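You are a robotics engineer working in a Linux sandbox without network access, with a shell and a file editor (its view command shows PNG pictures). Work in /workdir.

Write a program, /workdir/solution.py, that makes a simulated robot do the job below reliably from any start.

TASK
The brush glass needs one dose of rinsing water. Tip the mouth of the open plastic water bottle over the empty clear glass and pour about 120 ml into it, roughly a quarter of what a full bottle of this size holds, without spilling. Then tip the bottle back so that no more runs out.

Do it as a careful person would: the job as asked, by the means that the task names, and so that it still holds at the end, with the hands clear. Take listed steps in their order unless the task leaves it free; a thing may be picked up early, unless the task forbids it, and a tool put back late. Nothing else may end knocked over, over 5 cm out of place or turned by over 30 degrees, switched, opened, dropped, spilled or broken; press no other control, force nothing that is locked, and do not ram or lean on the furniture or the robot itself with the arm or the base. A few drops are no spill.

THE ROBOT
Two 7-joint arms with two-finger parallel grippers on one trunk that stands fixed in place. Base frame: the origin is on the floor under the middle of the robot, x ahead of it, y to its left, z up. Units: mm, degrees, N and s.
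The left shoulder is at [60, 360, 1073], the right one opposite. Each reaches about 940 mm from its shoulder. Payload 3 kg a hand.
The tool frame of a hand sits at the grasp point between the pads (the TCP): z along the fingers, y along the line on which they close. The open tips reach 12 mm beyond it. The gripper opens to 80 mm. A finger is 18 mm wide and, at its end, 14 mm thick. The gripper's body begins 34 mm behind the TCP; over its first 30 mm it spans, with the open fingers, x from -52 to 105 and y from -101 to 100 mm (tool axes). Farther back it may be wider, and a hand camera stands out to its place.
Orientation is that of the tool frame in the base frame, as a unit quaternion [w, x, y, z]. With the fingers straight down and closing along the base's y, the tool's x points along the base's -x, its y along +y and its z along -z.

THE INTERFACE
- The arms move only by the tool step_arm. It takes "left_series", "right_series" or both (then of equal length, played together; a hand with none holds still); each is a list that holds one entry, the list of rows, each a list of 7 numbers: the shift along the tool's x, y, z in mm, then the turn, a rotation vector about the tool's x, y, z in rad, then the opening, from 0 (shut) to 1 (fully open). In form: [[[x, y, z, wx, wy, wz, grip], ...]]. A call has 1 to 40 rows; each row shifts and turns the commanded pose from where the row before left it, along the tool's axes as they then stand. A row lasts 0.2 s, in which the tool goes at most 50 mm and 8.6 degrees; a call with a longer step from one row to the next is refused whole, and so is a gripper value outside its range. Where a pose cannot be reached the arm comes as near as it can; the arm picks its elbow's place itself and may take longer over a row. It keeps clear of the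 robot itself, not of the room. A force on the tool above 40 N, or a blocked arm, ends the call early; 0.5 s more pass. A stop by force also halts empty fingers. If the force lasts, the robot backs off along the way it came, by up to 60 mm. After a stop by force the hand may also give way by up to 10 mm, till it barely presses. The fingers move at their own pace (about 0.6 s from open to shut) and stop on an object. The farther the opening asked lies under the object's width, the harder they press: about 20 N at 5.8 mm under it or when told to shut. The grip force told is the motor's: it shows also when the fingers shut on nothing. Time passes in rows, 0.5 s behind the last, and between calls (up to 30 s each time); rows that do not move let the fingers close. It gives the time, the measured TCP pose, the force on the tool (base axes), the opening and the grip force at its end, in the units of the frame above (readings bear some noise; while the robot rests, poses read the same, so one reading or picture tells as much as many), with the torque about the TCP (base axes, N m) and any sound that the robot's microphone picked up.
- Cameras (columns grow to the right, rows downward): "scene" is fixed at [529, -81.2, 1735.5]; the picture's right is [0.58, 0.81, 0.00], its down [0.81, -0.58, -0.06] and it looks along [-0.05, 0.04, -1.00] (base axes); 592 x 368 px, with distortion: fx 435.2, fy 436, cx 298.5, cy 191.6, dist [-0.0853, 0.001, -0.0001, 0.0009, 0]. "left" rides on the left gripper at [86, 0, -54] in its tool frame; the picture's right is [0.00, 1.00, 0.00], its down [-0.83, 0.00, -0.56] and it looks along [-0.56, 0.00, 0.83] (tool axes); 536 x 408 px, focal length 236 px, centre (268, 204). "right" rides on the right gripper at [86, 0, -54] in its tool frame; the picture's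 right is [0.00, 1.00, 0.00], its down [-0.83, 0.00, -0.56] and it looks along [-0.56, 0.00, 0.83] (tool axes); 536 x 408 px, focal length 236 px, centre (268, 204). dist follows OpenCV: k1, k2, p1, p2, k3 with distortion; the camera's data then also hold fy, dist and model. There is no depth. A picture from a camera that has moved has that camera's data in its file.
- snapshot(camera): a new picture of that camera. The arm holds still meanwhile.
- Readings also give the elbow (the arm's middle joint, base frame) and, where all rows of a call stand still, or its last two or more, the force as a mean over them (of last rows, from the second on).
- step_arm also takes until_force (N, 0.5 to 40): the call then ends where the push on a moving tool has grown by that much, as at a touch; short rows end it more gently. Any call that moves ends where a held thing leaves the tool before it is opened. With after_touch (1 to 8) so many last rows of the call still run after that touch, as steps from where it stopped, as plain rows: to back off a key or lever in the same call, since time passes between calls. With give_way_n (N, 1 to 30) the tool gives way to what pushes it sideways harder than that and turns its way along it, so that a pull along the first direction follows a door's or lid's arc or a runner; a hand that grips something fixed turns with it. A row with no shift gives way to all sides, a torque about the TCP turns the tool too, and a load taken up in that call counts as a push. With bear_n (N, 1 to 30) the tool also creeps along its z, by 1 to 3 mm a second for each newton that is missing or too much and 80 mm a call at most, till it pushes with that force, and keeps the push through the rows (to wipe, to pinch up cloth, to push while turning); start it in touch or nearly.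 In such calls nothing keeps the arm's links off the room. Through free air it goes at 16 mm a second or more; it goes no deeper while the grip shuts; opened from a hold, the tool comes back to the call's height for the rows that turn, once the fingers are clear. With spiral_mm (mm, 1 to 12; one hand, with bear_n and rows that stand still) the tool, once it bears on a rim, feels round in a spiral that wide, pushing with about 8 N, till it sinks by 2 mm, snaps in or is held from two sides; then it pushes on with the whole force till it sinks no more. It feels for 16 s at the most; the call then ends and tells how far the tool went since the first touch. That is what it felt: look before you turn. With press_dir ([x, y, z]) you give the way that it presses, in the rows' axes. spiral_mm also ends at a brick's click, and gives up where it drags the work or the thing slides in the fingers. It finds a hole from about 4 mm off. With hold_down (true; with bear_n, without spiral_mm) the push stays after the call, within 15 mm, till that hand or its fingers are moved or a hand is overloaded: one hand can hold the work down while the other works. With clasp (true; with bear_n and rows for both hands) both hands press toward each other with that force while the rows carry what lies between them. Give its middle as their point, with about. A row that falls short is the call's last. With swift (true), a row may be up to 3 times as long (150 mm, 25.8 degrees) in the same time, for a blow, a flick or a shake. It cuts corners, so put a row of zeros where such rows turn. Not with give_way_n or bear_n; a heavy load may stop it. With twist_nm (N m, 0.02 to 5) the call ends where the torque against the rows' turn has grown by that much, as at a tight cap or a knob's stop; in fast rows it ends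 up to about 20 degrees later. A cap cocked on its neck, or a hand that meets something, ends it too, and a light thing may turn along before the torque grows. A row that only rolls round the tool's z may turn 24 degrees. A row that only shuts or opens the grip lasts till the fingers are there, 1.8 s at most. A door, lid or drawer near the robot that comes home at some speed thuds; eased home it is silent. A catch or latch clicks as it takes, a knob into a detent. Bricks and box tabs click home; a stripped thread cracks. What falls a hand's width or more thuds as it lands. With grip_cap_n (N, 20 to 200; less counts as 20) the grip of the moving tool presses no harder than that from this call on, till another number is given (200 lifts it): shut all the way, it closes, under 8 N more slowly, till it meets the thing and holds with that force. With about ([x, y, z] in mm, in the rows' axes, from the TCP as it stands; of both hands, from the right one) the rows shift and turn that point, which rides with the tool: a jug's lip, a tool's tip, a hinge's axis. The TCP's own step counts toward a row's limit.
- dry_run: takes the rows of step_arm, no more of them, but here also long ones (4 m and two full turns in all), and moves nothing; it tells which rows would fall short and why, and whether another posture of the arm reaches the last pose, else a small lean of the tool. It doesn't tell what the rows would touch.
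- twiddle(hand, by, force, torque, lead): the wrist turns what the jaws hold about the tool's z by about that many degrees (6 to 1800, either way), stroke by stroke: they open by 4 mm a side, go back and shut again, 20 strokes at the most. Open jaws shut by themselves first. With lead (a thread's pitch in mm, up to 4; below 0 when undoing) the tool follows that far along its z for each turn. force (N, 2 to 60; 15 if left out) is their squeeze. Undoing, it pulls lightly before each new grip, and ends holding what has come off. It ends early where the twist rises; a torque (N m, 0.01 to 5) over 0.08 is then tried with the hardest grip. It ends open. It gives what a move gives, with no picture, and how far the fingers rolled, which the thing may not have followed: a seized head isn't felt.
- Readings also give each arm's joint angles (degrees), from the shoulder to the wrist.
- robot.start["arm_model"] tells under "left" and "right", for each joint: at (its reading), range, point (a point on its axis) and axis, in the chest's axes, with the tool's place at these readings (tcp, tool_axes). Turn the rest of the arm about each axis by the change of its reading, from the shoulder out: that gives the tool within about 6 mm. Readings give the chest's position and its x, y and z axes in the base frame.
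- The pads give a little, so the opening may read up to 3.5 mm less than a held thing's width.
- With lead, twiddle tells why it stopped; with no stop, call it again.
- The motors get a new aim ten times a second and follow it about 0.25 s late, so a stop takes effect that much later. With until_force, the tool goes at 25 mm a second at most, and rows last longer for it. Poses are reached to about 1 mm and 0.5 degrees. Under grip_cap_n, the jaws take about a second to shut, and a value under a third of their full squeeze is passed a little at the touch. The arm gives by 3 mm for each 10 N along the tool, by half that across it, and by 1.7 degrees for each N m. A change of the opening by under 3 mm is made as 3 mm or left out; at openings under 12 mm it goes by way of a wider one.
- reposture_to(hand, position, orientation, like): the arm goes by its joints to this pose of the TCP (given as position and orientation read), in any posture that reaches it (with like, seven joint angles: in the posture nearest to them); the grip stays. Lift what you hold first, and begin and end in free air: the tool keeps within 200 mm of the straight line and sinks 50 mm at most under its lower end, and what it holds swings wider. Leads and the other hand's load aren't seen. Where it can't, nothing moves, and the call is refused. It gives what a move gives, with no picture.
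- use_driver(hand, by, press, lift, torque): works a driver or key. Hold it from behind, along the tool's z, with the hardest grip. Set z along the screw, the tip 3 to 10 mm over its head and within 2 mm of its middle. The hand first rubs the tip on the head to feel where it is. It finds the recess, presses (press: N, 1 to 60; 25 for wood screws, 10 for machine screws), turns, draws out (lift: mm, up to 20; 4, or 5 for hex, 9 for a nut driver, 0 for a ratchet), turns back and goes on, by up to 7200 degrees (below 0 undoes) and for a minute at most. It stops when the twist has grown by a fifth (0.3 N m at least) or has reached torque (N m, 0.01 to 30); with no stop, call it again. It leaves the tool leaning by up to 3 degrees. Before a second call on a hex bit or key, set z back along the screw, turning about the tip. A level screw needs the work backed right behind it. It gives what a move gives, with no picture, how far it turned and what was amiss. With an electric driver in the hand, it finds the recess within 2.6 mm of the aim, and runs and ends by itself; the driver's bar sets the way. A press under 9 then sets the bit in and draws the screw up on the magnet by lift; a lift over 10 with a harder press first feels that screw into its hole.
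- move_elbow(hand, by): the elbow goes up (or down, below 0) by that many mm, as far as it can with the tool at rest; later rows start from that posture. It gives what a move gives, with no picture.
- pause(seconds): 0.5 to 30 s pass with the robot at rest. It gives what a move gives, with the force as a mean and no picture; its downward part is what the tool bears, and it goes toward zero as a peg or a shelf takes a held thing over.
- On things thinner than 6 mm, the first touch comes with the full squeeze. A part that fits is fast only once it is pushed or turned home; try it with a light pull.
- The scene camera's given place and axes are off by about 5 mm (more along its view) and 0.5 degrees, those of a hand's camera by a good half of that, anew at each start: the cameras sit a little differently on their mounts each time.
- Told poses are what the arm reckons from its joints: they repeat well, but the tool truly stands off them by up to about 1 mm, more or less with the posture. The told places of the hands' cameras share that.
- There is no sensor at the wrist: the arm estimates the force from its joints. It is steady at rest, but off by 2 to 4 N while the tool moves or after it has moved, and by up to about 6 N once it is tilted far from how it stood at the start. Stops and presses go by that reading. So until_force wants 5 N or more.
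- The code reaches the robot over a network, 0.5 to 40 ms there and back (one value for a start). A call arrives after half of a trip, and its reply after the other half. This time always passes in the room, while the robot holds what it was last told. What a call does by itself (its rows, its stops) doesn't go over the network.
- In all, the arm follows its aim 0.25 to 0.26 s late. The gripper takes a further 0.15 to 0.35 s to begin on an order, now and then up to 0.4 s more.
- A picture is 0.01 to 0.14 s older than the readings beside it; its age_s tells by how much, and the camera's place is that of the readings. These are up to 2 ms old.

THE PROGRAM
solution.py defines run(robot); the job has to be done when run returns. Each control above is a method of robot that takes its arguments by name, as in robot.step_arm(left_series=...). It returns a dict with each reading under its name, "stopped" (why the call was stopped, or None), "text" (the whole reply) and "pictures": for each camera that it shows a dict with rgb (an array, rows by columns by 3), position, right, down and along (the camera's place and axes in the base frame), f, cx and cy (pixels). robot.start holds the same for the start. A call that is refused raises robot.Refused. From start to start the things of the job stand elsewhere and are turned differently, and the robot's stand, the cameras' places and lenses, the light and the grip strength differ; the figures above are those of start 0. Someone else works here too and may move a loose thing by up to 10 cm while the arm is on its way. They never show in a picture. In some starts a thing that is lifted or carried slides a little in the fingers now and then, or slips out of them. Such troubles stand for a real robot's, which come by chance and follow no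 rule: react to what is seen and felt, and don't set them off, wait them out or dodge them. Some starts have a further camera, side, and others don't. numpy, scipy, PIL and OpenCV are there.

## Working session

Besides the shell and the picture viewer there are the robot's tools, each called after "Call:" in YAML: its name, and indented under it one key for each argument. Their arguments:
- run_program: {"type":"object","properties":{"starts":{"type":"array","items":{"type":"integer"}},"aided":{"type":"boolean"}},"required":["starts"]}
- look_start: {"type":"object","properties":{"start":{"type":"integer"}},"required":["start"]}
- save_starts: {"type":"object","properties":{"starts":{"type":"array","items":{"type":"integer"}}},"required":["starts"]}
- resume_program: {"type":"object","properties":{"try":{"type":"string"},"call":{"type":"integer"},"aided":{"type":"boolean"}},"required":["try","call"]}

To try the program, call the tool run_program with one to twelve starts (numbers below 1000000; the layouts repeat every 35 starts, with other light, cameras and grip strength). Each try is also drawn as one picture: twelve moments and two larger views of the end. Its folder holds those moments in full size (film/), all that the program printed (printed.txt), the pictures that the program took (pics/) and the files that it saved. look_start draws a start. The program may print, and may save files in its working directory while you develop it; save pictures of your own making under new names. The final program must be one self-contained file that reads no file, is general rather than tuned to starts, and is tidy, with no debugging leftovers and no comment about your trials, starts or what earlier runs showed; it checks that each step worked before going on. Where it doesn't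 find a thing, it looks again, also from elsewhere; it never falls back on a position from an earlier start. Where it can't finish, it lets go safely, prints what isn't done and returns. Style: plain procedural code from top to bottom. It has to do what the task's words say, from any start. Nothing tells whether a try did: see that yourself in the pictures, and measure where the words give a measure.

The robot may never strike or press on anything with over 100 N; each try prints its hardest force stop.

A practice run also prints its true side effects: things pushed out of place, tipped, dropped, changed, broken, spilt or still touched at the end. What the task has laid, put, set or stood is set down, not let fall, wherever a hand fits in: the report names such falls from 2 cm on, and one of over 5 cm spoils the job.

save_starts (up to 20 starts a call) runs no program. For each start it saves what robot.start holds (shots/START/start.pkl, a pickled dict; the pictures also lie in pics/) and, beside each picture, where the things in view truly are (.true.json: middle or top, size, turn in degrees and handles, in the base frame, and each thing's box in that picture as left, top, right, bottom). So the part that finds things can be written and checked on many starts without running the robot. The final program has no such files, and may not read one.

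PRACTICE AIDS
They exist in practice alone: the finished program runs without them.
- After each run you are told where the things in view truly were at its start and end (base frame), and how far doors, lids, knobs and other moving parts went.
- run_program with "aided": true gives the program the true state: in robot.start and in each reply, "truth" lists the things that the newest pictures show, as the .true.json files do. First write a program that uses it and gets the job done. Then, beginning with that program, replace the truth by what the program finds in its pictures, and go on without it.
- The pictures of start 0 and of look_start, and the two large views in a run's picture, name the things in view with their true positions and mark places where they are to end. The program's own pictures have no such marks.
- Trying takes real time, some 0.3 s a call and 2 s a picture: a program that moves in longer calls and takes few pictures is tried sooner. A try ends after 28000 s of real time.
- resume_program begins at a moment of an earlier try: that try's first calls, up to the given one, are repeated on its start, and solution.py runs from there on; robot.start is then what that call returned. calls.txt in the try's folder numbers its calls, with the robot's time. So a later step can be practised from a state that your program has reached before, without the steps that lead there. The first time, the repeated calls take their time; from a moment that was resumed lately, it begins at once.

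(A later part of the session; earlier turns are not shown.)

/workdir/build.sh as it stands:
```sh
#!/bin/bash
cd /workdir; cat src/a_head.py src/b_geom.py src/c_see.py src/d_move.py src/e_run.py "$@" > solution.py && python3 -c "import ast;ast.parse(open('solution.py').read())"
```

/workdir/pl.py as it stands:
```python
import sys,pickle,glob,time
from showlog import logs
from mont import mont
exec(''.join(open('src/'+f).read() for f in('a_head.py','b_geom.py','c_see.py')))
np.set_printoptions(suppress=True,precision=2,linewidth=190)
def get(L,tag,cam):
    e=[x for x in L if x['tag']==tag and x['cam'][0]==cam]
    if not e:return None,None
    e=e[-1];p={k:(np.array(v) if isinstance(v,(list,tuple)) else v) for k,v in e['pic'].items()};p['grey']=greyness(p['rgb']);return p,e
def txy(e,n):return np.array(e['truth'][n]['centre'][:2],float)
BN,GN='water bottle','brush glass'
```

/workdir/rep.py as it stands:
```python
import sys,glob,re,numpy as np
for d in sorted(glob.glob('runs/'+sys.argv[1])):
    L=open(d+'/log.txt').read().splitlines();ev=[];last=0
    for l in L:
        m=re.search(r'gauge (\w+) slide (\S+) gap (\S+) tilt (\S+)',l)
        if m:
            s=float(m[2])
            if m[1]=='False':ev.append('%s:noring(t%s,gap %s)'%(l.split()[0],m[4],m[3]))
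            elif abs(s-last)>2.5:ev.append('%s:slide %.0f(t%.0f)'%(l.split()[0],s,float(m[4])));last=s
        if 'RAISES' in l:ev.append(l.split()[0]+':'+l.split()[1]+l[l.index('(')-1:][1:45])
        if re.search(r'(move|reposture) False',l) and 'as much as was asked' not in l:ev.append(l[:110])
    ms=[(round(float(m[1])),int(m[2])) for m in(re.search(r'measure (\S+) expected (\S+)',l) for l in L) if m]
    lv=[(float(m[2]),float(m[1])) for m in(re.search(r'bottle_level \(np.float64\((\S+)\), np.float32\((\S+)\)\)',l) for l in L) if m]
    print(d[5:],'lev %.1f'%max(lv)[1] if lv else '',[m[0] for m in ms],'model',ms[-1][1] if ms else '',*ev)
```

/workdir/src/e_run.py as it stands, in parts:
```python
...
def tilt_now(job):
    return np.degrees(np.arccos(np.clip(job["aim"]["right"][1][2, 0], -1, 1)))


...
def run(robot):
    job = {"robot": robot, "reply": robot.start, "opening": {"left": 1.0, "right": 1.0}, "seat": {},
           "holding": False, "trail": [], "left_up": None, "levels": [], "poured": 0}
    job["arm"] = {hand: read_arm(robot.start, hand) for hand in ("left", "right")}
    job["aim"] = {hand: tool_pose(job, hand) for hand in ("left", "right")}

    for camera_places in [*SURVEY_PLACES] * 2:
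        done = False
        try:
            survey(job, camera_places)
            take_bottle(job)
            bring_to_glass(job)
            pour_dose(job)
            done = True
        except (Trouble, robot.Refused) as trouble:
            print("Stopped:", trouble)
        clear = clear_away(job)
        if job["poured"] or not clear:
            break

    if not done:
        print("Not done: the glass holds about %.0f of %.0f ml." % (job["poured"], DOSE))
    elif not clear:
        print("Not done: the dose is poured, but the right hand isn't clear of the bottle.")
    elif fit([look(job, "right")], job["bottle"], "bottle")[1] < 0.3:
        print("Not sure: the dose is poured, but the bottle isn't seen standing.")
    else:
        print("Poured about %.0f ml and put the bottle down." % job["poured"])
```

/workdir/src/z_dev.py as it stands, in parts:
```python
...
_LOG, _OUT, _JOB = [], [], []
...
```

Call:
run_program:
  starts: [2125,2127,2128,2129,2130,2131,2132,2133,2134]

```text
start 2125: the program ran to its end; ended at 108 s after 100 calls; force stops 0; side effects: none; picture: runs/011_start2125/film.png
truly, at the start (base frame, mm): water bottle middle [646.0, -87.0, 866.0], turned -134.0 degrees; brush glass middle [744.0, -171.0, 806.0], turned 3.0 degrees; lid middle [523.0, 99.0, 766.0], turned -45.0 degrees; shavings tray middle [602.0, 388.0, 783.0], turned -45.0 degrees
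truly, at the end (base frame, mm): water bottle middle [646.0, -87.0, 866.0], turned -134.0 degrees; brush glass middle [744.0, -171.0, 806.0], turned 3.0 degrees; lid middle [523.0, 99.0, 766.0], turned -45.0 degrees
truly, parts that move: sharpener crank turns from 0 (shut) to 360 (open) degrees: 0 at the start, 0 to 0 on the way, 0 at the end; eraser case lid turns from 0 (shut) to 120 (open) degrees: -0 at the start, -0 to -0 on the way, -0 at the end
Stopped: the bottle's neck isn't seen before the hand
Poured about 119 ml and put the bottle down.

start 2127: the program ran to its end; ended at 107 s after 109 calls; force stops 0; side effects: none; picture: runs/011_start2127/film.png
truly, at the start (base frame, mm): water bottle middle [620.0, 210.0, 866.0], turned -88.0 degrees; brush glass middle [768.0, -8.0, 806.0], turned 179.0 degrees; sharpener crank middle [575.0, 486.0, 811.0], turned to 0.0 degrees (shut 0.0, open 360.0); shavings tray middle [637.0, 423.0, 783.0], turned -45.0 degrees; lid middle [559.0, 135.0, 766.0], turned -45.0 degrees; sponge middle [785.0, 502.0, 776.0]
truly, at the end (base frame, mm): water bottle middle [620.0, 211.0, 866.0], turned -90.0 degrees; brush glass middle [768.0, -8.0, 806.0], turned 179.0 degrees; lid middle [559.0, 135.0, 766.0], turned -45.0 degrees
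truly, parts that move: sharpener crank turns from 0 (shut) to 360 (open) degrees: 0 at the start, 0 to 0 on the way, 0 at the end; eraser case lid turns from 0 (shut) to 120 (open) degrees: -0 at the start, -0 to -0 on the way, -0 at the end
Stopped: the bottle isn't seen where it stood
Poured about 119 ml and put the bottle down.

start 2128: the program ran to its end; ended at 193 s after 200 calls; force stops 0; side effects: none; picture: runs/011_start2128/film.png
truly, at the start (base frame, mm): water bottle middle [566.0, 188.0, 866.0], turned 29.0 degrees; brush glass middle [827.0, -200.0, 806.0], turned -128.0 degrees; shavings tray middle [602.0, 388.0, 783.0], turned -45.0 degrees; sharpener crank middle [539.0, 451.0, 811.0], turned to 0.0 degrees (shut 0.0, open 360.0); lid middle [523.0, 99.0, 766.0], turned -45.0 degrees; sponge middle [749.0, 467.0, 776.0]
truly, at the end (base frame, mm): water bottle middle [567.0, 192.0, 866.0], turned 33.0 degrees; brush glass middle [827.0, -200.0, 806.0], turned -128.0 degrees; lid middle [523.0, 99.0, 766.0], turned -45.0 degrees
truly, parts that move: sharpener crank turns from 0 (shut) to 360 (open) degrees: 0 at the start, 0 to 0 on the way, 0 at the end; eraser case lid turns from 0 (shut) to 120 (open) degrees: -0 at the start, -0 to -0 on the way, -0 at the end; plain ear cup turns from 0 (shut) to 95 (open) degrees: 0 at the start, 0 to 0 on the way, 0 at the end
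Stopped: the bottle isn't seen where it stood
Stopped: the bottle has slid in the fingers
Stopped: the bottle has slid in the fingers
Poured about 119 ml and put the bottle down.

start 2129: the program ran to its end; ended at 115 s after 131 calls; force stops 0; side effects: none; picture: runs/011_start2129/film.png
truly, at the start (base frame, mm): water bottle middle [504.0, -5.0, 866.0], turned 96.0 degrees; brush glass middle [903.0, -306.0, 806.0], turned -154.0 degrees; lid middle [559.0, 64.0, 766.0], turned -45.0 degrees; shavings tray middle [637.0, 353.0, 783.0], turned -45.0 degrees; sharpener crank middle [575.0, 415.0, 811.0], turned to 0.0 degrees (shut 0.0, open 360.0)
truly, at the end (base frame, mm): water bottle middle [506.0, -3.0, 866.0], turned 94.0 degrees; brush glass middle [903.0, -306.0, 806.0], turned -154.0 degrees; lid middle [559.0, 64.0, 766.0], turned -45.0 degrees; eraser case lid middle [1073.0, 55.0, 787.0], turned to -0.0 degrees (shut 0.0, open 120.0); eraser case middle [1075.0, 57.0, 773.0], turned -45.0 degrees
truly, parts that move: sharpener crank turns from 0 (shut) to 360 (open) degrees: 0 at the start, 0 to 0 on the way, 0 at the end; eraser case lid turns from 0 (shut) to 120 (open) degrees: -0 at the start, -0 to -0 on the way, -0 at the end; plain ear cup turns from 0 (shut) to 95 (open) degrees: 0 at the start, 0 to 0 on the way, 0 at the end; keyed ear cup turns from 0 (shut) to 95 (open) degrees: 0 at the start, 0 to 0 on the way, 0 at the end
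Poured about 123 ml and put the bottle down.

start 2130: the program ran to its end; ended at 203 s after 209 calls; force stops 0; side effects: none; picture: runs/011_start2130/film.png
truly, at the start (base frame, mm): water bottle middle [632.0, 157.0, 866.0], turned -95.0 degrees; brush glass middle [679.0, -49.0, 806.0], turned 78.0 degrees; sharpener crank middle [539.0, 451.0, 811.0], turned to 0.0 degrees (shut 0.0, open 360.0); lid middle [523.0, 99.0, 766.0], turned -45.0 degrees; sponge middle [750.0, 467.0, 776.0]
truly, at the end (base frame, mm): water bottle middle [633.0, 155.0, 866.0], turned -93.0 degrees; brush glass middle [679.0, -49.0, 806.0], turned 78.0 degrees; lid middle [523.0, 99.0, 766.0], turned -45.0 degrees
truly, parts that move: sharpener crank turns from 0 (shut) to 360 (open) degrees: 0 at the start, 0 to 0 on the way, 0 at the end; eraser case lid turns from 0 (shut) to 120 (open) degrees: -0 at the start, -0 to -0 on the way, -0 at the end
Stopped: the glass has been moved
Stopped: the bottle has slid in the fingers
Stopped: the bottle has slid in the fingers
Stopped: the bottle has slid in the fingers
Poured about 120 ml and put the bottle down.

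start 2131: the program ran to its end; ended at 113 s after 114 calls; force stops 0; side effects: none; picture: runs/011_start2131/film.png
truly, at the start (base frame, mm): water bottle middle [705.0, 29.0, 866.0], turned -69.0 degrees; brush glass middle [862.0, -275.0, 806.0], turned 51.0 degrees; lid middle [559.0, 64.0, 766.0], turned -45.0 degrees
truly, at the end (base frame, mm): water bottle middle [706.0, 29.0, 866.0], turned -73.0 degrees; brush glass middle [862.0, -275.0, 806.0], turned 51.0 degrees; lid middle [559.0, 64.0, 766.0], turned -45.0 degrees
truly, parts that move: sharpener crank turns from 0 (shut) to 360 (open) degrees: 0 at the start, 0 to 0 on the way, 0 at the end; eraser case lid turns from 0 (shut) to 120 (open) degrees: -0 at the start, -0 to -0 on the way, -0 at the end; plain ear cup turns from 0 (shut) to 95 (open) degrees: 0 at the start, 0 to 0 on the way, 0 at the end
Stopped: the bottle has been moved
Poured about 125 ml and put the bottle down.

start 2132: the program ran to its end; ended at 106 s after 104 calls; force stops 0; side effects: none; picture: runs/011_start2132/film.png
truly, at the start (base frame, mm): water bottle middle [777.0, -70.0, 866.0], turned -147.0 degrees; brush glass middle [866.0, -5.0, 806.0], turned -27.0 degrees; lid middle [559.0, 135.0, 766.0], turned -45.0 degrees; shavings tray middle [637.0, 423.0, 783.0], turned -45.0 degrees; sharpener crank middle [575.0, 486.0, 811.0], turned to 0.0 degrees (shut 0.0, open 360.0)
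truly, at the end (base frame, mm): water bottle middle [778.0, -70.0, 866.0], turned -146.0 degrees; brush glass middle [866.0, -5.0, 806.0], turned -27.0 degrees; eraser case lid middle [1073.0, 126.0, 787.0], turned to -0.0 degrees (shut 0.0, open 120.0)
truly, parts that move: sharpener crank turns from 0 (shut) to 360 (open) degrees: 0 at the start, 0 to 0 on the way, 0 at the end; eraser case lid turns from 0 (shut) to 120 (open) degrees: -0 at the start, -0 to -0 on the way, -0 at the end; plain ear cup turns from 0 (shut) to 95 (open) degrees: 0 at the start, 0 to 0 on the way, 0 at the end
Stopped: the bottle has been moved
Poured about 123 ml and put the bottle down.

start 2133: the program ran to its end; ended at 129 s after 136 calls; force stops 0; side effects: none; picture: runs/011_start2133/film.png
truly, at the start (base frame, mm): water bottle middle [478.0, 47.0, 866.0], turned -116.0 degrees; brush glass middle [831.0, -261.0, 806.0], turned 144.0 degrees; lid middle [523.0, 99.0, 766.0], turned -45.0 degrees; shavings tray middle [602.0, 388.0, 783.0], turned -45.0 degrees
truly, at the end (base frame, mm): water bottle middle [479.0, 47.0, 866.0], turned -111.0 degrees; brush glass middle [831.0, -261.0, 806.0], turned 144.0 degrees; lid middle [523.0, 99.0, 766.0], turned -45.0 degrees
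truly, parts that move: sharpener crank turns from 0 (shut) to 360 (open) degrees: 0 at the start, 0 to 0 on the way, 0 at the end; eraser case lid turns from 0 (shut) to 120 (open) degrees: -0 at the start, -0 to -0 on the way, -0 at the end; plain ear cup turns from 0 (shut) to 95 (open) degrees: 0 at the start, 0 to 0 on the way, 0 at the end; keyed ear cup turns from 0 (shut) to 95 (open) degrees: 0 at the start, 0 to 0 on the way, 0 at the end
Stopped: the bottle has been moved
Poured about 120 ml and put the bottle down.

start 2134: the program ran to its end; ended at 112 s after 122 calls; force stops 0; side effects: none; picture: runs/011_start2134/film.png
truly, at the start (base frame, mm): water bottle middle [607.0, 129.0, 866.0], turned 125.0 degrees; brush glass middle [962.0, -214.0, 806.0], turned 171.0 degrees; lid middle [559.0, 64.0, 766.0], turned -45.0 degrees; sharpener crank middle [575.0, 415.0, 811.0], turned to 0.0 degrees (shut 0.0, open 360.0); shavings tray middle [637.0, 353.0, 783.0], turned -45.0 degrees
truly, at the end (base frame, mm): water bottle middle [607.0, 129.0, 866.0], turned 125.0 degrees; brush glass middle [962.0, -214.0, 806.0], turned 171.0 degrees; lid middle [559.0, 64.0, 766.0], turned -45.0 degrees; eraser case lid middle [1073.0, 55.0, 787.0], turned to -0.0 degrees (shut 0.0, open 120.0); eraser case middle [1075.0, 57.0, 773.0], turned -45.0 degrees; white block eraser middle [1100.0, 209.0, 770.0], turned -39.0 degrees
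truly, parts that move: sharpener crank turns from 0 (shut) to 360 (open) degrees: 0 at the start, 0 to 0 on the way, 0 at the end; eraser case lid turns from 0 (shut) to 120 (open) degrees: -0 at the start, -0 to -0 on the way, -0 at the end; plain ear cup turns from 0 (shut) to 95 (open) degrees: 0 at the start, 0 to 0 on the way, 0 at the end; keyed ear cup turns from 0 (shut) to 95 (open) degrees: 0 at the start, 0 to 0 on the way, 0 at the end
Poured about 122 ml and put the bottle down.
```

```bash
cd /workdir && python3 rep.py '011_*'; python3 left.py '011_*'; echo; cut -c1-150 runs/011_start2130/log.txt | grep -v 'find_ring\|search\|bottle_level' | head -120
```

```text
011_start2125 lev 139.2 [1, 28, 59, 85, 113, 125, 119] model 130 RAISES:INJECT(  bottle 3 29 164) [642.2 -90.7] 15.5:take_bottle("the bottle's neck isn't seen before the ha
011_start2127 lev 140.2 [1, 30, 60, 90, 110, 124, 119] model 128 RAISES:INJECT(  bottle 0 68 107) [617.8 213.9] 9.5:take_bottle("the bottle isn't seen where it stood") 91.0:slide 6(t0)
011_start2128 lev 140.0 [1, 31, 65, 92, 111, 123, 119] model 126 RAISES:INJECT(  bottle 2 40 312) [562.1 186.9] 13.7:take_bottle("the bottle isn't seen where it stood") 42.0:slide 29(t0) 42.0:bring_to_glass('the bottle has slid in the fingers') 70.3:slide 1(t0) 75.1:slide 28(t0) 75.1:bring_to_glass('the bottle has slid in the fingers') 103.0:slide 2(t0) 164.6:slide 5(t66)
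011_start2129 lev 139.5 [1, 25, 60, 92, 113, 113, 131, 123] model 128 RAISES:INJECT(  glass 99 25 348) [ 902.  -309.1] 27.7:slide 3(t0) 44.7:slide 6(t66)
011_start2130 lev 140.8 [1, 29, 60, 99, 107, 122, 120] model 124 RAISES:INJECT(  glass 0 57 338) [677.3 -51.1] 10.4:take_bottle('the glass has been moved') 34.7:slide 25(t0) 34.7:bring_to_glass('the bottle has slid in the fingers') 61.6:slide -1(t0) 65.3:slide 24(t0) 65.3:bring_to_glass('the bottle has slid in the fingers') 93.0:slide -1(t0) 96.0:slide 23(t0) 96.0:bring_to_glass('the bottle has slid in the fingers') 123.6:slide -1(t0)
011_start2131 lev 140.0 [4, 36, 65, 97, 112, 125, 125] model 122 RAISES:INJECT(  bottle 0 64 230) [695.9  21.6] 9.8:take_bottle('the bottle has been moved') 103.3:slide 4(t0)
011_start2132 lev 139.5 [1, 34, 60, 100, 118, 131, 123] model 118 RAISES:INJECT(  bottle 0 51 246) [770.1 -70.7] 9.6:take_bottle('the bottle has been moved')
011_start2133 lev 139.2 [4, 36, 67, 96, 115, 124, 120] model 120 RAISES:INJECT(  bottle 2 61 282) [480.1  40.9] 12.9:take_bottle('the bottle has been moved') 50.8:slide 5(t0)
011_start2134 lev 140.0 [1, 26, 60, 91, 108, 127, 122] model 128 RAISES:INJECT(  bottle 3 24 277) [604.6 131. ]
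2125 112.6 101.6 118 | 2127 113.0 100.8 121 | 2128 112.8 108.3 98 | 2129 112.4 98.5 127 | 2130 113.1 101.1 121 | 2131 112.5 98.8 126 | 2132 111.5 99.1 122 | 2133 111.7 99.5 121 | 2134 111.9 98.7 125 | 
   3.5 #2 survey None 
RAISES INJECT (  glass 0 57 338) [677.3 -51.1]
   3.5 #2 plan_grip {'yaw': np.float64(72.42424973570004), 'height': 118.0, 'posture': array([-16.6,  13.7,  44.5, 125.2, 120.6,  54.5,  31. ])} 
   9.3 #3 plan_grip {'yaw': np.float64(72.08471881850548), 'height': 118.0, 'posture': array([-16.8,  13.8,  44.5, 125.1, 120.6,  54.4,  31. ])} 
  10.4 take_bottle RAISES Trouble('the glass has been moved')
  10.4 #6 withdraw True 
  16.7 #9 survey None 
  16.7 #9 plan_grip {'yaw': np.float64(72.54358943687674), 'height': 122.0, 'posture': array([-16.5,  13.6,  44.6, 125.4, 120.6,  54.6,  31. ])} 
  22.6 #10 plan_grip {'yaw': np.float64(72.12624646823875), 'height': 122.0, 'posture': array([-16.9,  13.8,  44.5, 125.2, 120.6,  54.5,  31. ])} 
  31.2 #18 set_fingers None 0.0 None gap 59.2 force 29.1 at [629.6, 148.9, 881.8]
  31.2 #19 gauge True slide -0.6 gap 59.2 tilt 0.0
  31.2 #19 take_bottle None 
  31.2 #19 plan_watch True 
  34.7 #20 gauge True slide 25.0 gap 56.1 tilt 0.0
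  34.7 bring_to_glass RAISES Trouble('the bottle has slid in the fingers')
  34.7 #21 gauge True slide 24.8 gap 56.1 tilt 0.0
  34.7 #21 carry_back None 
  36.6 #21 move False right stopped in row 2 (right hand): the force on the tool changed by as much as was asked; the commanded pose now lies on the r
  36.6 #22 gauge True slide 24.9 gap 56.1 tilt 0.1
  38.0 #22 set_fingers None 1.0 None gap 80.1 force 0.1 at [630.4, 148.8, 907.3]
  38.0 #22 set_down None 
  41.9 #22 withdraw True 
  47.1 #25 survey None 
  47.1 #25 plan_grip {'yaw': np.float64(72.10331703644427), 'height': 122.0, 'posture': array([-17.5,  12.8,  44.7, 126.2, 120.8,  55.2,  31.1])} 
  52.7 #26 plan_grip {'yaw': np.float64(71.85394062369183), 'height': 122.0, 'posture': array([-17.3,  13.5,  44.6, 125.5, 120.6,  54.7,  31. ])} 
  61.6 #34 set_fingers None 0.0 None gap 59.0 force 29.1 at [631.0, 145.0, 881.3]
  61.6 #35 gauge True slide -1.4 gap 59.0 tilt 0.0
  61.6 #35 take_bottle None 
  61.6 #35 plan_watch True 
  65.3 #36 gauge True slide 23.5 gap 57.0 tilt 0.0
  65.3 bring_to_glass RAISES Trouble('the bottle has slid in the fingers')
  65.3 #37 gauge True slide 23.5 gap 57.0 tilt 0.0
  65.3 #37 carry_back None 
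  67.2 #37 move False right stopped in row 2 (right hand): the force on the tool changed by as much as was asked; the commanded pose now lies on the r
  67.2 #38 gauge True slide 23.4 gap 57.0 tilt 0.2
  69.5 #38 set_fingers None 1.0 None gap 80.1 force 0.1 at [632.4, 145.9, 905.9]
  69.5 #38 set_down None 
  73.4 #38 withdraw True 
  78.5 #41 survey None 
  78.5 #41 plan_grip {'yaw': np.float64(71.98826131706485), 'height': 122.0, 'posture': array([-17.4,  13.1,  44.7, 125.9, 120.7,  54.9,  31. ])} 
  84.2 #42 plan_grip {'yaw': np.float64(71.76176623380303), 'height': 122.0, 'posture': array([-17.3,  13.6,  44.5, 125.3, 120.6,  54.6,  31. ])} 
  93.0 #50 set_fingers None 0.0 None gap 59.0 force 28.5 at [632.1, 144.7, 881.9]
  93.0 #51 gauge True slide -0.7 gap 59.0 tilt 0.0
  93.0 #51 take_bottle None 
  93.0 #51 plan_watch True 
  96.0 #52 gauge True slide 23.4 gap 57.0 tilt 0.0
  96.0 bring_to_glass RAISES Trouble('the bottle has slid in the fingers')
  96.0 #53 gauge True slide 23.4 gap 57.0 tilt 0.0
  96.0 #53 carry_back None 
  97.9 #53 move False right stopped in row 3 (right hand): the force on the tool changed by as much as was asked; the commanded pose now lies on the r
  97.9 #54 gauge True slide 23.4 gap 57.0 tilt 0.0
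  99.3 #54 set_fingers None 1.0 None gap 80.1 force 0.1 at [632.3, 144.6, 905.8]
  99.3 #54 set_down None 
 103.2 #54 withdraw True 
 109.1 #57 survey None 
 109.1 #57 plan_grip {'yaw': np.float64(72.037289575252), 'height': 122.0, 'posture': array([-17.4,  13.1,  44.7, 125.9, 120.7,  55. ,  31. ])} 
 114.9 #58 plan_grip {'yaw': np.float64(71.80758196928271), 'height': 122.0, 'posture': array([-17.4,  13.4,  44.6, 125.5, 120.7,  54.7,  31. ])} 
 123.6 #66 set_fingers None 0.0 None gap 59.0 force 28.1 at [631.9, 143.5, 881.8]
 123.6 #67 gauge True slide -1.0 gap 59.0 tilt 0.0
 123.6 #67 take_bottle None 
 123.6 #67 plan_watch True 
 125.9 #68 gauge True slide -0.9 gap 59.0 tilt 0.0
 127.2 #70 gauge True slide -1.0 gap 59.0 tilt 0.0
 128.6 #72 gauge True slide -1.0 gap 59.0 tilt 0.0
 129.9 #74 gauge True slide -1.0 gap 59.0 tilt 0.0
 131.3 #76 gauge True slide -1.0 gap 59.0 tilt 0.0
 132.8 #78 gauge True slide -1.0 gap 59.0 tilt 0.0
 133.7 #80 gauge True slide -1.0 gap 59.0 tilt 0.0
 135.3 #81 bring_to_glass None 
 137.5 #82 gauge True slide -1.0 gap 59.0 tilt 22.0
 139.7 #83 gauge True slide -1.0 gap 59.0 tilt 44.0
 141.9 #84 gauge True slide -1.1 gap 59.0 tilt 66.0
 150.2 #86 glass_level None 
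 150.2 #86 measure 1 expected -2 tilt 77.02
 150.2 #87 gauge True slide -1.0 gap 59.0 tilt 77.0
 155.5 #88 glass_level 19.05 
 155.5 #88 measure 29.42315303687666 expected 33 tilt 79.19
 155.5 #89 gauge True slide -1.1 gap 59.0 tilt 79.2
 160.5 #90 glass_level 27.3 
 160.5 #90 measure 59.52455201135006 expected 68 tilt 80.92
 160.5 #91 gauge True slide -1.0 gap 59.0 tilt 80.9
 165.5 #92 glass_level 37.8 
 165.5 #92 measure 98.82867300337921 expected 103 tilt 82.51
 165.5 #93 gauge True slide -1.0 gap 59.0 tilt 82.5
 169.7 #94 glass_level 40.05 
 169.7 #94 measure 107.39711103725934 expected 116 tilt 83.09
 169.7 #95 gauge True slide -1.1 gap 59.0 tilt 83.1
 173.9 #96 glass_level 43.8 
 173.9 #96 measure 121.79331014977122 expected 124 tilt 83.41
 178.4 #97 glass_level 43.3 
 178.4 #97 measure 119.86545679633784 expected 124 tilt 66.00
 178.4 #97 pour_dose None 
 178.4 #98 gauge True slide -1.1 gap 59.0 tilt 66.0
 185.0 #99 gauge True slide -1.0 gap 59.0 tilt 0.0
 185.7 #100 gauge True slide -1.0 gap 59.0 tilt 0.0
 186.6 #101 gauge True slide -1.0 gap 59.0 tilt 0.0
 187.8 #102 gauge True slide -1.0 gap 59.0 tilt 0.0
 188.9 #103 gauge True slide -1.0 gap 59.0 tilt 0.0
 190.2 #104 gauge True slide -1.0 gap 59.0 tilt 0.0
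 191.3 #105 gauge True slide -0.9 gap 59.0 tilt 0.0
 192.5 #106 gauge True slide -0.9 gap 59.0 tilt 0.0
 193.3 #107 gauge True slide -0.9 gap 59.0 tilt 0.0
 194.1 #108 gauge True slide -0.9 gap 59.0 tilt 0.0
 194.9 #108 carry_back None 
 197.9 #108 move False right stopped in row 8 (right hand): the force on the tool changed by as much as was asked; the commanded pose now lies on the 
 197.9 #109 gauge True slide -1.0 gap 59.0 tilt 0.0
 199.1 #109 set_fingers None 1.0 None gap 79.9 force 0.1 at [630.6, 148.0, 882.0]
 199.1 #109 set_down None 
 203.2 #109 withdraw True 
```

```bash
cd /workdir && for d in runs/00[89]_* runs/01*; do echo -n "${d#runs/} "; grep -h 'set_fingers None 0.0\|RAISES Trouble(.the bottle has sl' $d/log.txt | sed -E 's/.*gap ([0-9.]+) force ([0-9.]+).*/g\1 f\2/; s/.*RAISES.*/SLIP/' | tr '\n' ' '; echo; done; cat runs/011_start2130/calls.txt | sed -n 20,50p | cut -c1-220
```

```text
008_start1001 g59.5 f33.3 
008_start1006 g59.8 f28.3 
009_start2100 g61.0 f21.5 
009_start2101 g59.6 f37.5 
009_start2102 g58.7 f34.0 
009_start2103 g59.0 f30.0 
009_start2104 g60.5 f24.2 
009_start2105 g60.1 f36.1 SLIP g59.1 f36.0 
009_start2106 g59.1 f24.7 
009_start2107 g59.2 f38.8 
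009_start2108 g60.8 f29.5 
009_start2109 g60.6 f29.3 
009_start2110 g59.1 f28.9 
009_start2111 g59.7 f20.0 
010_start2112 g60.0 f27.5 SLIP g59.0 f27.0 
010_start2113 g59.9 f37.6 
010_start2114 g59.8 f44.2 
010_start2115 g60.1 f32.9 
010_start2116 g60.9 f23.9 
010_start2117 g60.1 f30.4 
010_start2118 g59.6 f42.1 
010_start2119 g60.4 f30.0 
010_start2120 g60.2 f36.4 
010_start2122 g59.8 f38.9 
010_start2123 g60.9 f22.3 
010_start2124 g61.3 f20.5 SLIP g61.0 f21.7 SLIP g61.0 f21.2 
011_start2125 g61.2 f24.0 
011_start2127 g59.4 f21.6 
011_start2128 g59.9 f22.1 SLIP g59.6 f21.8 SLIP g59.6 f22.2 
011_start2129 g58.5 f36.9 
011_start2130 g59.2 f29.1 SLIP g59.0 f29.1 SLIP g59.0 f28.5 SLIP g59.0 f28.1 
011_start2131 g59.7 f31.7 
011_start2132 g59.0 f38.8 
011_start2133 g59.8 f29.5 
011_start2134 g59.8 f39.0 
20 24.0 s snapshot
21 24.1 s snapshot
22 24.2 s snapshot
23 25.8 s step_arm
24 25.8 s snapshot
25 25.9 s snapshot
26 26.0 s snapshot
27 27.9 s step_arm
28 27.9 s snapshot
29 29.3 s step_arm
30 29.3 s snapshot
31 31.2 s step_arm
32 31.2 s snapshot
33 32.5 s reposture_to
34 34.7 s step_arm
35 34.7 s snapshot
36 34.8 s snapshot
37 35.6 s step_arm
38 36.6 s step_arm
39 36.6 s snapshot
40 38.0 s step_arm
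41 41.9 s step_arm
42 43.5 s reposture_to
43 47.1 s reposture_to
44 47.1 s snapshot
45 47.1 s snapshot
46 47.2 s snapshot
47 52.7 s reposture_to
48 52.7 s snapshot
49 54.1 s reposture_to
50 54.1 s snapshot
```

View /workdir/viz/s.png

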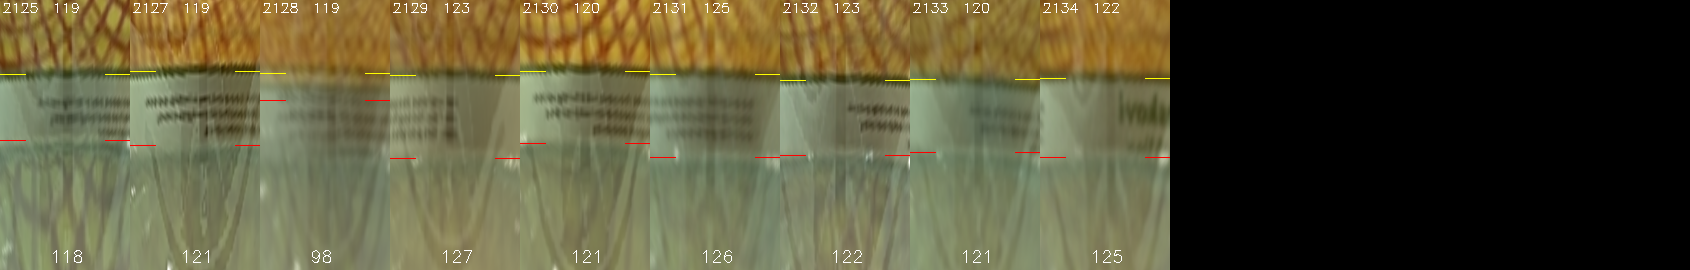

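```bash
cd /workdir && cut -c1-170 runs/011_start2128/log.txt | grep -v 'find_ring\|search\|bottle_level\|plan_grip' | sed -n 4,45p;  cut -c1-170 runs/010_start2124/log.txt | grep -v 'find_ring\|search\|bottle_level\|plan_grip' | sed -n 2,36p; cut -c1-170 runs/010_start2112/log.txt | grep -v 'find_ring\|search\|bottle_level\|plan_grip' | sed -n 2,16p
```

```text
  17.1 #7 withdraw True 
  23.2 #10 survey None 
  38.0 #19 set_fingers None 0.0 None gap 59.9 force 22.1 at [563.3, 183.6, 877.9]
  38.0 #20 gauge True slide 1.8 gap 59.9 tilt 0.0
  38.0 #20 take_bottle None 
  38.0 #20 plan_watch True 
  42.0 #21 gauge True slide 28.7 gap 56.6 tilt 0.0
  42.0 bring_to_glass RAISES Trouble('the bottle has slid in the fingers')
  42.0 #22 gauge True slide 28.8 gap 56.6 tilt 0.0
  42.0 #22 carry_back None 
  43.8 #22 move False right stopped in row 2 (right hand): the force on the tool changed by as much as was asked; the commanded pose now lies on the row's line, as far al
  43.8 #23 gauge True slide 28.9 gap 56.6 tilt 0.2
  45.4 #23 set_fingers None 1.0 None gap 79.5 force 0.0 at [563.4, 183.5, 904.3]
  45.4 #23 set_down None 
  49.4 #23 withdraw True 
  55.4 #26 survey None 
  70.3 #35 set_fingers None 0.0 None gap 59.6 force 21.8 at [561.4, 182.8, 877.6]
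  70.3 #36 gauge True slide 1.4 gap 59.6 tilt 0.0
  70.3 #36 take_bottle None 
  70.3 #36 plan_watch True 
  75.1 #37 gauge True slide 28.4 gap 56.6 tilt 0.0
  75.1 bring_to_glass RAISES Trouble('the bottle has slid in the fingers')
  75.1 #38 gauge True slide 28.4 gap 56.6 tilt 0.0
  75.1 #38 carry_back None 
  77.0 #38 move False right stopped in row 2 (right hand): the force on the tool changed by as much as was asked; the commanded pose now lies on the row's line, as far al
  77.0 #39 gauge True slide 28.4 gap 56.6 tilt 0.2
  78.3 #39 set_fingers None 1.0 None gap 79.5 force 0.1 at [560.8, 182.3, 904.6]
  78.3 #39 set_down None 
  82.3 #39 withdraw True 
  88.2 #42 survey None 
 103.0 #51 set_fingers None 0.0 None gap 59.6 force 22.2 at [559.8, 182.1, 877.7]
 103.0 #52 gauge True slide 1.9 gap 59.6 tilt 0.0
 103.0 #52 take_bottle None 
 103.0 #52 plan_watch True 
 106.5 #53 gauge True slide 1.9 gap 59.6 tilt 0.0
 107.8 #55 gauge True slide 1.9 gap 59.6 tilt 0.0
 109.2 #57 gauge True slide 1.9 gap 59.6 tilt 0.0
 110.5 #59 gauge True slide 1.9 gap 59.6 tilt 0.0
 111.9 #61 gauge True slide 1.9 gap 59.6 tilt 0.0
 113.3 #63 gauge True slide 1.9 gap 59.6 tilt 0.0
 114.7 #65 gauge True slide 1.9 gap 59.6 tilt 0.0
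 116.0 #67 gauge True slide 1.9 gap 59.6 tilt 0.0
  20.4 #11 set_fingers None 0.0 None gap 61.3 force 20.5 at [736.3, -61.5, 878.0]
  20.4 #12 gauge True slide 0.0 gap 61.3 tilt 0.0
  20.4 #12 take_bottle None 
  20.4 #12 plan_watch True 
  25.2 #13 gauge False slide 0.0 gap 60.2 tilt 0.0
  25.2 bring_to_glass RAISES Trouble('the bottle has slipped')
  25.2 #14 gauge False slide 0.0 gap 60.2 tilt 0.0
  25.2 #14 carry_back None 
  27.2 #14 move False right stopped in row 2 (right hand): the force on the tool changed by as much as was asked; the commanded pose now lies on the row's line, as far al
  27.2 #15 gauge False slide 0.0 gap 60.2 tilt 0.1
  29.6 #15 set_fingers None 1.0 None gap 80.1 force 0.0 at [737.4, -61.9, 903.6]
  29.6 #15 set_down None 
  33.5 #15 withdraw True 
  39.8 #18 survey None 
  55.6 #27 set_fingers None 0.0 None gap 61.0 force 21.7 at [737.4, -63.2, 877.7]
  55.6 #28 gauge True slide -0.2 gap 61.0 tilt 0.0
  55.6 #28 take_bottle None 
  55.6 #28 plan_watch True 
  58.7 #29 gauge True slide -0.2 gap 61.0 tilt 0.0
  61.2 #31 gauge False slide -0.2 gap 59.9 tilt 0.0
  61.2 bring_to_glass RAISES Trouble('the bottle has slipped')
  61.2 #32 gauge False slide -0.2 gap 59.9 tilt 0.0
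  61.2 #32 carry_back None 
  63.1 #32 move False right stopped in row 2 (right hand): the force on the tool changed by as much as was asked; the commanded pose now lies on the row's line, as far al
  63.1 #33 gauge False slide -0.2 gap 59.9 tilt 0.3
  65.4 #33 set_fingers None 1.0 None gap 79.8 force 0.1 at [746.4, -82.7, 903.5]
  65.4 #33 set_down None 
  69.4 #33 withdraw True 
  75.6 #36 survey None 
  90.2 #45 set_fingers None 0.0 None gap 61.0 force 21.2 at [745.7, -85.7, 878.0]
  90.2 #46 gauge True slide 0.3 gap 61.0 tilt 0.0
  90.2 #46 take_bottle None 
  90.2 #46 plan_watch True 
  94.1 #47 gauge True slide 0.3 gap 61.0 tilt 0.0
  95.3 #49 gauge True slide 0.3 gap 61.0 tilt 0.0
  20.1 #11 set_fingers None 0.0 None gap 60.0 force 27.5 at [598.1, 190.1, 878.0]
  20.1 #12 gauge True slide 1.2 gap 60.0 tilt 0.0
  20.1 #12 take_bottle None 
  20.1 #12 plan_watch True 
  23.2 #13 gauge True slide 28.0 gap 56.4 tilt 0.0
  23.2 bring_to_glass RAISES Trouble('the bottle has slid in the fingers')
  23.2 #14 gauge True slide 28.0 gap 56.4 tilt 0.0
  23.2 #14 carry_back None 
  25.1 #14 move False right stopped in row 2 (right hand): the force on the tool changed by as much as was asked; the commanded pose now lies on the row's line, as far al
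  25.1 #15 gauge True slide 28.0 gap 56.4 tilt 0.2
  27.0 #15 set_fingers None 1.0 None gap 79.9 force 0.1 at [598.5, 189.9, 904.7]
  27.0 #15 set_down None 
  30.9 #15 withdraw True 
  36.9 #18 survey None 
  52.5 #27 set_fingers None 0.0 None gap 59.0 force 27.0 at [598.8, 190.7, 878.2]
```

```bash
cd /workdir && sed -i 's/for camera_places in \[\*SURVEY_PLACES\] \* 2:/for camera_places in [*SURVEY_PLACES] * 4:/' src/e_run.py && tail -c 60 src/d_move.py | od -c | tail -4; head -c 30 src/e_run.py | od -c | head; ./build.sh; awk 'length>120{print FILENAME": "FNR": "length}' solution.py; python3 -m pyflakes solution.py 2>&1 | head; python3 - <<'E'
import re,ast
s=open('/workdir/solution.py').read()
t=ast.parse(s)
names=[]
for n in t.body:
    if isinstance(n,(ast.FunctionDef,ast.ClassDef)):names.append(n.name)
    if isinstance(n,ast.Assign):
        for x in ast.walk(n.targets[0]):
            if isinstance(x,ast.Name):names.append(x.id)
print([n for n in names if len(re.findall(r'\b'+n+r'\b',s))<2])
print([m.start() for m in re.finditer(r'\n{4,}',s)], len(s.splitlines()))
E
```

```text
0000020   y   "   ]       =       j   o   b   [   "   r   o   b   o   t
0000040   "   ]   .   p   a   u   s   e   (   s   e   c   o   n   d   s
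0000060   =   s   e   c   o   n   d   s   )  \n  \n  \n
0000074
0000000  \n  \n   d   e   f       l   o   o   k   (   j   o   b   ,    
0000020   c   a   m   e   r   a   )   :  \n                   "
0000036
python3.13: No module named pyflakes
['run']
[28124] 847
```

```bash
cd /workdir && python3 - <<'E'
s=open('src/e_run.py').read();open('src/e_run.py','w').write(s.lstrip('\n'))
E
./build.sh && sed -n '/^def wait/,$p' solution.py | head -40; grep -n "open(\|import\|print" solution.py
```

```text
def wait(job, seconds):
    job["reply"] = job["robot"].pause(seconds=seconds)


def look(job, camera):
    """A new picture with its greyness; a hand camera's place allows for how it sits on its mount."""
    picture = job["robot"].snapshot(camera=camera)["pictures"][camera]
    picture = {key: np.array(value) if isinstance(value, (list, tuple)) else value for key, value in picture.items()}
    picture["grey"] = greyness(picture["rgb"])
    if camera != "scene":
        if camera not in job["seat"]:
            job["seat"][camera] = camera_seat([job["robot"].start["pictures"][camera], picture])
        picture["position"] = picture["position"] + tool_pose(job, camera)[1] @ job["seat"][camera]
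    return picture


# ---------------------------------------------------------------- checking

def beside_bottle(job, places):
    return places[np.linalg.norm(places - job["bottle"], axis=1) > 70]


def see_again(job, name, pictures):
    """The thing's place in these pictures, or None if they don't show it. Raises Trouble if it has been moved."""
    places = grid(job[name], 108, 6)
    places = places[np.linalg.norm(places - job[name], axis=1) < 110]
    place, score = search(pictures, beside_bottle(job, places) if name == "glass" else places, name)
    if np.linalg.norm(place - job[name]) < 25:
        return place if score > 0.35 else None
    if score > max(0.45, fit(pictures, job[name], name)[1]) + 0.15 * len(pictures):
        job[name] = place
        raise Trouble("the %s has been moved" % name)
    return None


def locate(job, name, picture):
    """Take the thing's place from a picture that has to show it."""
    place = see_again(job, name, [picture])
    require(place is not None, "the %s isn't seen where it stood" % name)
    job[name] = place
8:import cv2
9:import numpy as np
10:from scipy.spatial import cKDTree
11:from scipy.spatial.transform import Rotation
811:        print("While putting the bottle back:", trouble)
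833:            print("Stopped:", trouble)
839:        print("Not done: the glass holds about %.0f of %.0f ml." % (job["poured"], DOSE))
841:        print("Not done: the dose is poured, but the right hand isn't clear of the bottle.")
843:        print("Not sure: the dose is poured, but the bottle isn't seen standing.")
845:        print("Poured about %.0f ml and put the bottle down." % job["poured"])
```

```bash
cd /workdir && cat > src/z_inj2.py <<'E'


# ---- development: faults put in on purpose
_st = {}
_survey, _gauge, _pour_dose = survey, gauge, pour_dose
def survey(job, places):
    _survey(job, places)
    if not _st:
        _st.update(kind=int(abs(job['bottle'][0] * 10)) % 3, n=0)
        print('RAISES INJECT (  kind %d)' % _st['kind'], file=_OUT[0])
def gauge(job):
    if _st['kind'] == 1 and 40 < tilt_now(job) < 50 and _st['n'] < 2:
        _st['n'] += 1
        return False
    if _st['kind'] == 2 and len(job['trail']) >= 4 and _st['n'] < 2:
        _st['n'] += 1
        return False
    return _gauge(job)
def pour_dose(job):
    if _st['kind'] != 1: job['levels'] = [(150, 0.05)]
    _pour_dose(job)
E
./build.sh src/z_dev.py src/z_inj2.py
```

```text
(no output)
```

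Call:
run_program:
  starts: [3000,3004,3009,3013,3018,3023]

```text
start 3000: the program ran to its end; ended at 146 s after 131 calls; force stops 0; side effects: none; picture: runs/012_start3000/film.png
truly, at the start (base frame, mm): water bottle middle [646.0, -87.0, 866.0], turned -134.0 degrees; brush glass middle [744.0, -171.0, 806.0], turned 3.0 degrees; lid middle [523.0, 99.0, 766.0], turned -45.0 degrees
truly, at the end (base frame, mm): water bottle middle [646.0, -89.0, 866.0], turned -134.0 degrees; brush glass middle [744.0, -171.0, 806.0], turned 3.0 degrees; lid middle [523.0, 99.0, 766.0], turned -45.0 degrees
truly, parts that move: sharpener crank turns from 0 (shut) to 360 (open) degrees: 0 at the start, 0 to 0 on the way, 0 at the end; eraser case lid turns from 0 (shut) to 120 (open) degrees: -0 at the start, -0 to -0 on the way, -0 at the end
Stopped: the bottle has slipped
Poured about 121 ml and put the bottle down.

start 3004: the program ran to its end; ended at 222 s after 244 calls; force stops 0; side effects: none; picture: runs/012_start3004/film.png
truly, at the start (base frame, mm): water bottle middle [504.0, -5.0, 866.0], turned 96.0 degrees; brush glass middle [903.0, -306.0, 806.0], turned -154.0 degrees; lid middle [559.0, 64.0, 766.0], turned -45.0 degrees
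truly, at the end (base frame, mm): water bottle middle [503.0, -6.0, 866.0], turned 93.0 degrees; brush glass middle [903.0, -306.0, 806.0], turned -154.0 degrees; lid middle [559.0, 64.0, 766.0], turned -45.0 degrees; eraser case lid middle [1073.0, 55.0, 787.0], turned to -0.0 degrees (shut 0.0, open 120.0)
truly, parts that move: sharpener crank turns from 0 (shut) to 360 (open) degrees: 0 at the start, 0 to 0 on the way, 0 at the end; eraser case lid turns from 0 (shut) to 120 (open) degrees: -0 at the start, -0 to -0 on the way, -0 at the end; plain ear cup turns from 0 (shut) to 95 (open) degrees: 0 at the start, 0 to 0 on the way, 0 at the end; keyed ear cup turns from 0 (shut) to 95 (open) degrees: 0 at the start, 0 to 0 on the way, 0 at the end
Stopped: the bottle has slid in the fingers
Stopped: the bottle has slipped
Poured about 118 ml and put the bottle down.

start 3009: the program ran to its end; ended at 220 s after 243 calls; force stops 0; side effects: none; picture: runs/012_start3009/film.png
truly, at the start (base frame, mm): water bottle middle [607.0, 129.0, 866.0], turned 125.0 degrees; brush glass middle [962.0, -214.0, 806.0], turned 171.0 degrees; sharpener crank middle [575.0, 415.0, 811.0], turned to 0.0 degrees (shut 0.0, open 360.0); lid middle [559.0, 64.0, 766.0], turned -45.0 degrees
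truly, at the end (base frame, mm): water bottle middle [610.0, 130.0, 866.0], turned 116.0 degrees; brush glass middle [962.0, -214.0, 806.0], turned 171.0 degrees; lid middle [559.0, 64.0, 766.0], turned -45.0 degrees; eraser case lid middle [1073.0, 55.0, 787.0], turned to -0.0 degrees (shut 0.0, open 120.0); eraser case middle [1075.0, 57.0, 773.0], turned -45.0 degrees; white block eraser middle [1100.0, 209.0, 770.0], turned -39.0 degrees
truly, parts that move: sharpener crank turns from 0 (shut) to 360 (open) degrees: 0 at the start, 0 to 0 on the way, 0 at the end; eraser case lid turns from 0 (shut) to 120 (open) degrees: -0 at the start, -0 to -0 on the way, -0 at the end; plain ear cup turns from 0 (shut) to 95 (open) degrees: 0 at the start, 0 to 0 on the way, 0 at the end; keyed ear cup turns from 0 (shut) to 95 (open) degrees: 0 at the start, 0 to 0 on the way, 0 at the end
Stopped: the bottle has slipped
Stopped: the bottle has slid in the fingers
Poured about 124 ml and put the bottle down.

start 3013: the program ran to its end; ended at 152 s after 161 calls; force stops 0; side effects: none; picture: runs/012_start3013/film.png
truly, at the start (base frame, mm): water bottle middle [808.0, -12.0, 866.0], turned -48.0 degrees; brush glass middle [816.0, -209.0, 806.0], turned 1.0 degrees; lid middle [559.0, 135.0, 766.0], turned -45.0 degrees; shavings tray middle [637.0, 423.0, 783.0], turned -45.0 degrees; sharpener crank middle [575.0, 486.0, 811.0], turned to 0.0 degrees (shut 0.0, open 360.0)
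truly, at the end (base frame, mm): water bottle middle [810.0, -14.0, 866.0], turned -50.0 degrees; brush glass middle [816.0, -209.0, 806.0], turned 1.0 degrees; lid middle [559.0, 135.0, 766.0], turned -45.0 degrees
truly, parts that move: sharpener crank turns from 0 (shut) to 360 (open) degrees: 0 at the start, 0 to 0 on the way, 0 at the end; eraser case lid turns from 0 (shut) to 120 (open) degrees: -0 at the start, -0 to -0 on the way, -0 at the end; plain ear cup turns from 0 (shut) to 95 (open) degrees: 0 at the start, 0 to 0 on the way, 0 at the end; keyed ear cup turns from 0 (shut) to 95 (open) degrees: 0 at the start, 0 to 0 on the way, 0 at the end
Stopped: the bottle has slipped
Poured about 126 ml and put the bottle down.

start 3018: the program ran to its end; ended at 142 s after 117 calls; force stops 0; side effects: none; picture: runs/012_start3018/film.png
truly, at the start (base frame, mm): water bottle middle [646.0, 247.0, 866.0], turned 135.0 degrees; brush glass middle [849.0, 26.0, 806.0], turned 14.0 degrees; sharpener crank middle [610.0, 521.0, 811.0], turned to 0.0 degrees (shut 0.0, open 360.0); lid middle [594.0, 170.0, 766.0], turned -45.0 degrees; shavings tray middle [672.0, 459.0, 783.0], turned -45.0 degrees
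truly, at the end (base frame, mm): water bottle middle [646.0, 247.0, 866.0], turned 135.0 degrees; brush glass middle [869.0, 35.0, 806.0], turned 26.0 degrees; lid middle [594.0, 170.0, 766.0], turned -45.0 degrees
truly, parts that move: sharpener crank turns from 0 (shut) to 360 (open) degrees: 0 at the start, 0 to 0 on the way, 0 at the end; eraser case lid turns from 0 (shut) to 120 (open) degrees: -0 at the start, -0 to -0 on the way, -0 at the end
Poured about 181 ml and put the bottle down.

start 3023: the program ran to its end; ended at 165 s after 181 calls; force stops 0; side effects: none; picture: runs/012_start3023/film.png
truly, at the start (base frame, mm): water bottle middle [699.0, 53.0, 866.0], turned -90.0 degrees; brush glass middle [918.0, -224.0, 806.0], turned -112.0 degrees; lid middle [559.0, 64.0, 766.0], turned -45.0 degrees
truly, at the end (base frame, mm): water bottle middle [700.0, 53.0, 866.0], turned -90.0 degrees; brush glass middle [918.0, -224.0, 806.0], turned -112.0 degrees; lid middle [559.0, 64.0, 766.0], turned -45.0 degrees; eraser case lid middle [1073.0, 55.0, 787.0], turned to -0.0 degrees (shut 0.0, open 120.0); eraser case middle [1075.0, 57.0, 773.0], turned -45.0 degrees
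truly, parts that move: sharpener crank turns from 0 (shut) to 360 (open) degrees: 0 at the start, 0 to 0 on the way, 0 at the end; eraser case lid turns from 0 (shut) to 120 (open) degrees: -0 at the start, -0 to -0 on the way, -0 at the end; plain ear cup turns from 0 (shut) to 95 (open) degrees: 0 at the start, 0 to 0 on the way, 0 at the end; keyed ear cup turns from 0 (shut) to 95 (open) degrees: 0 at the start, 0 to 0 on the way, 0 at the end
Stopped: the bottle has slipped
Poured about 115 ml and put the bottle down.
```

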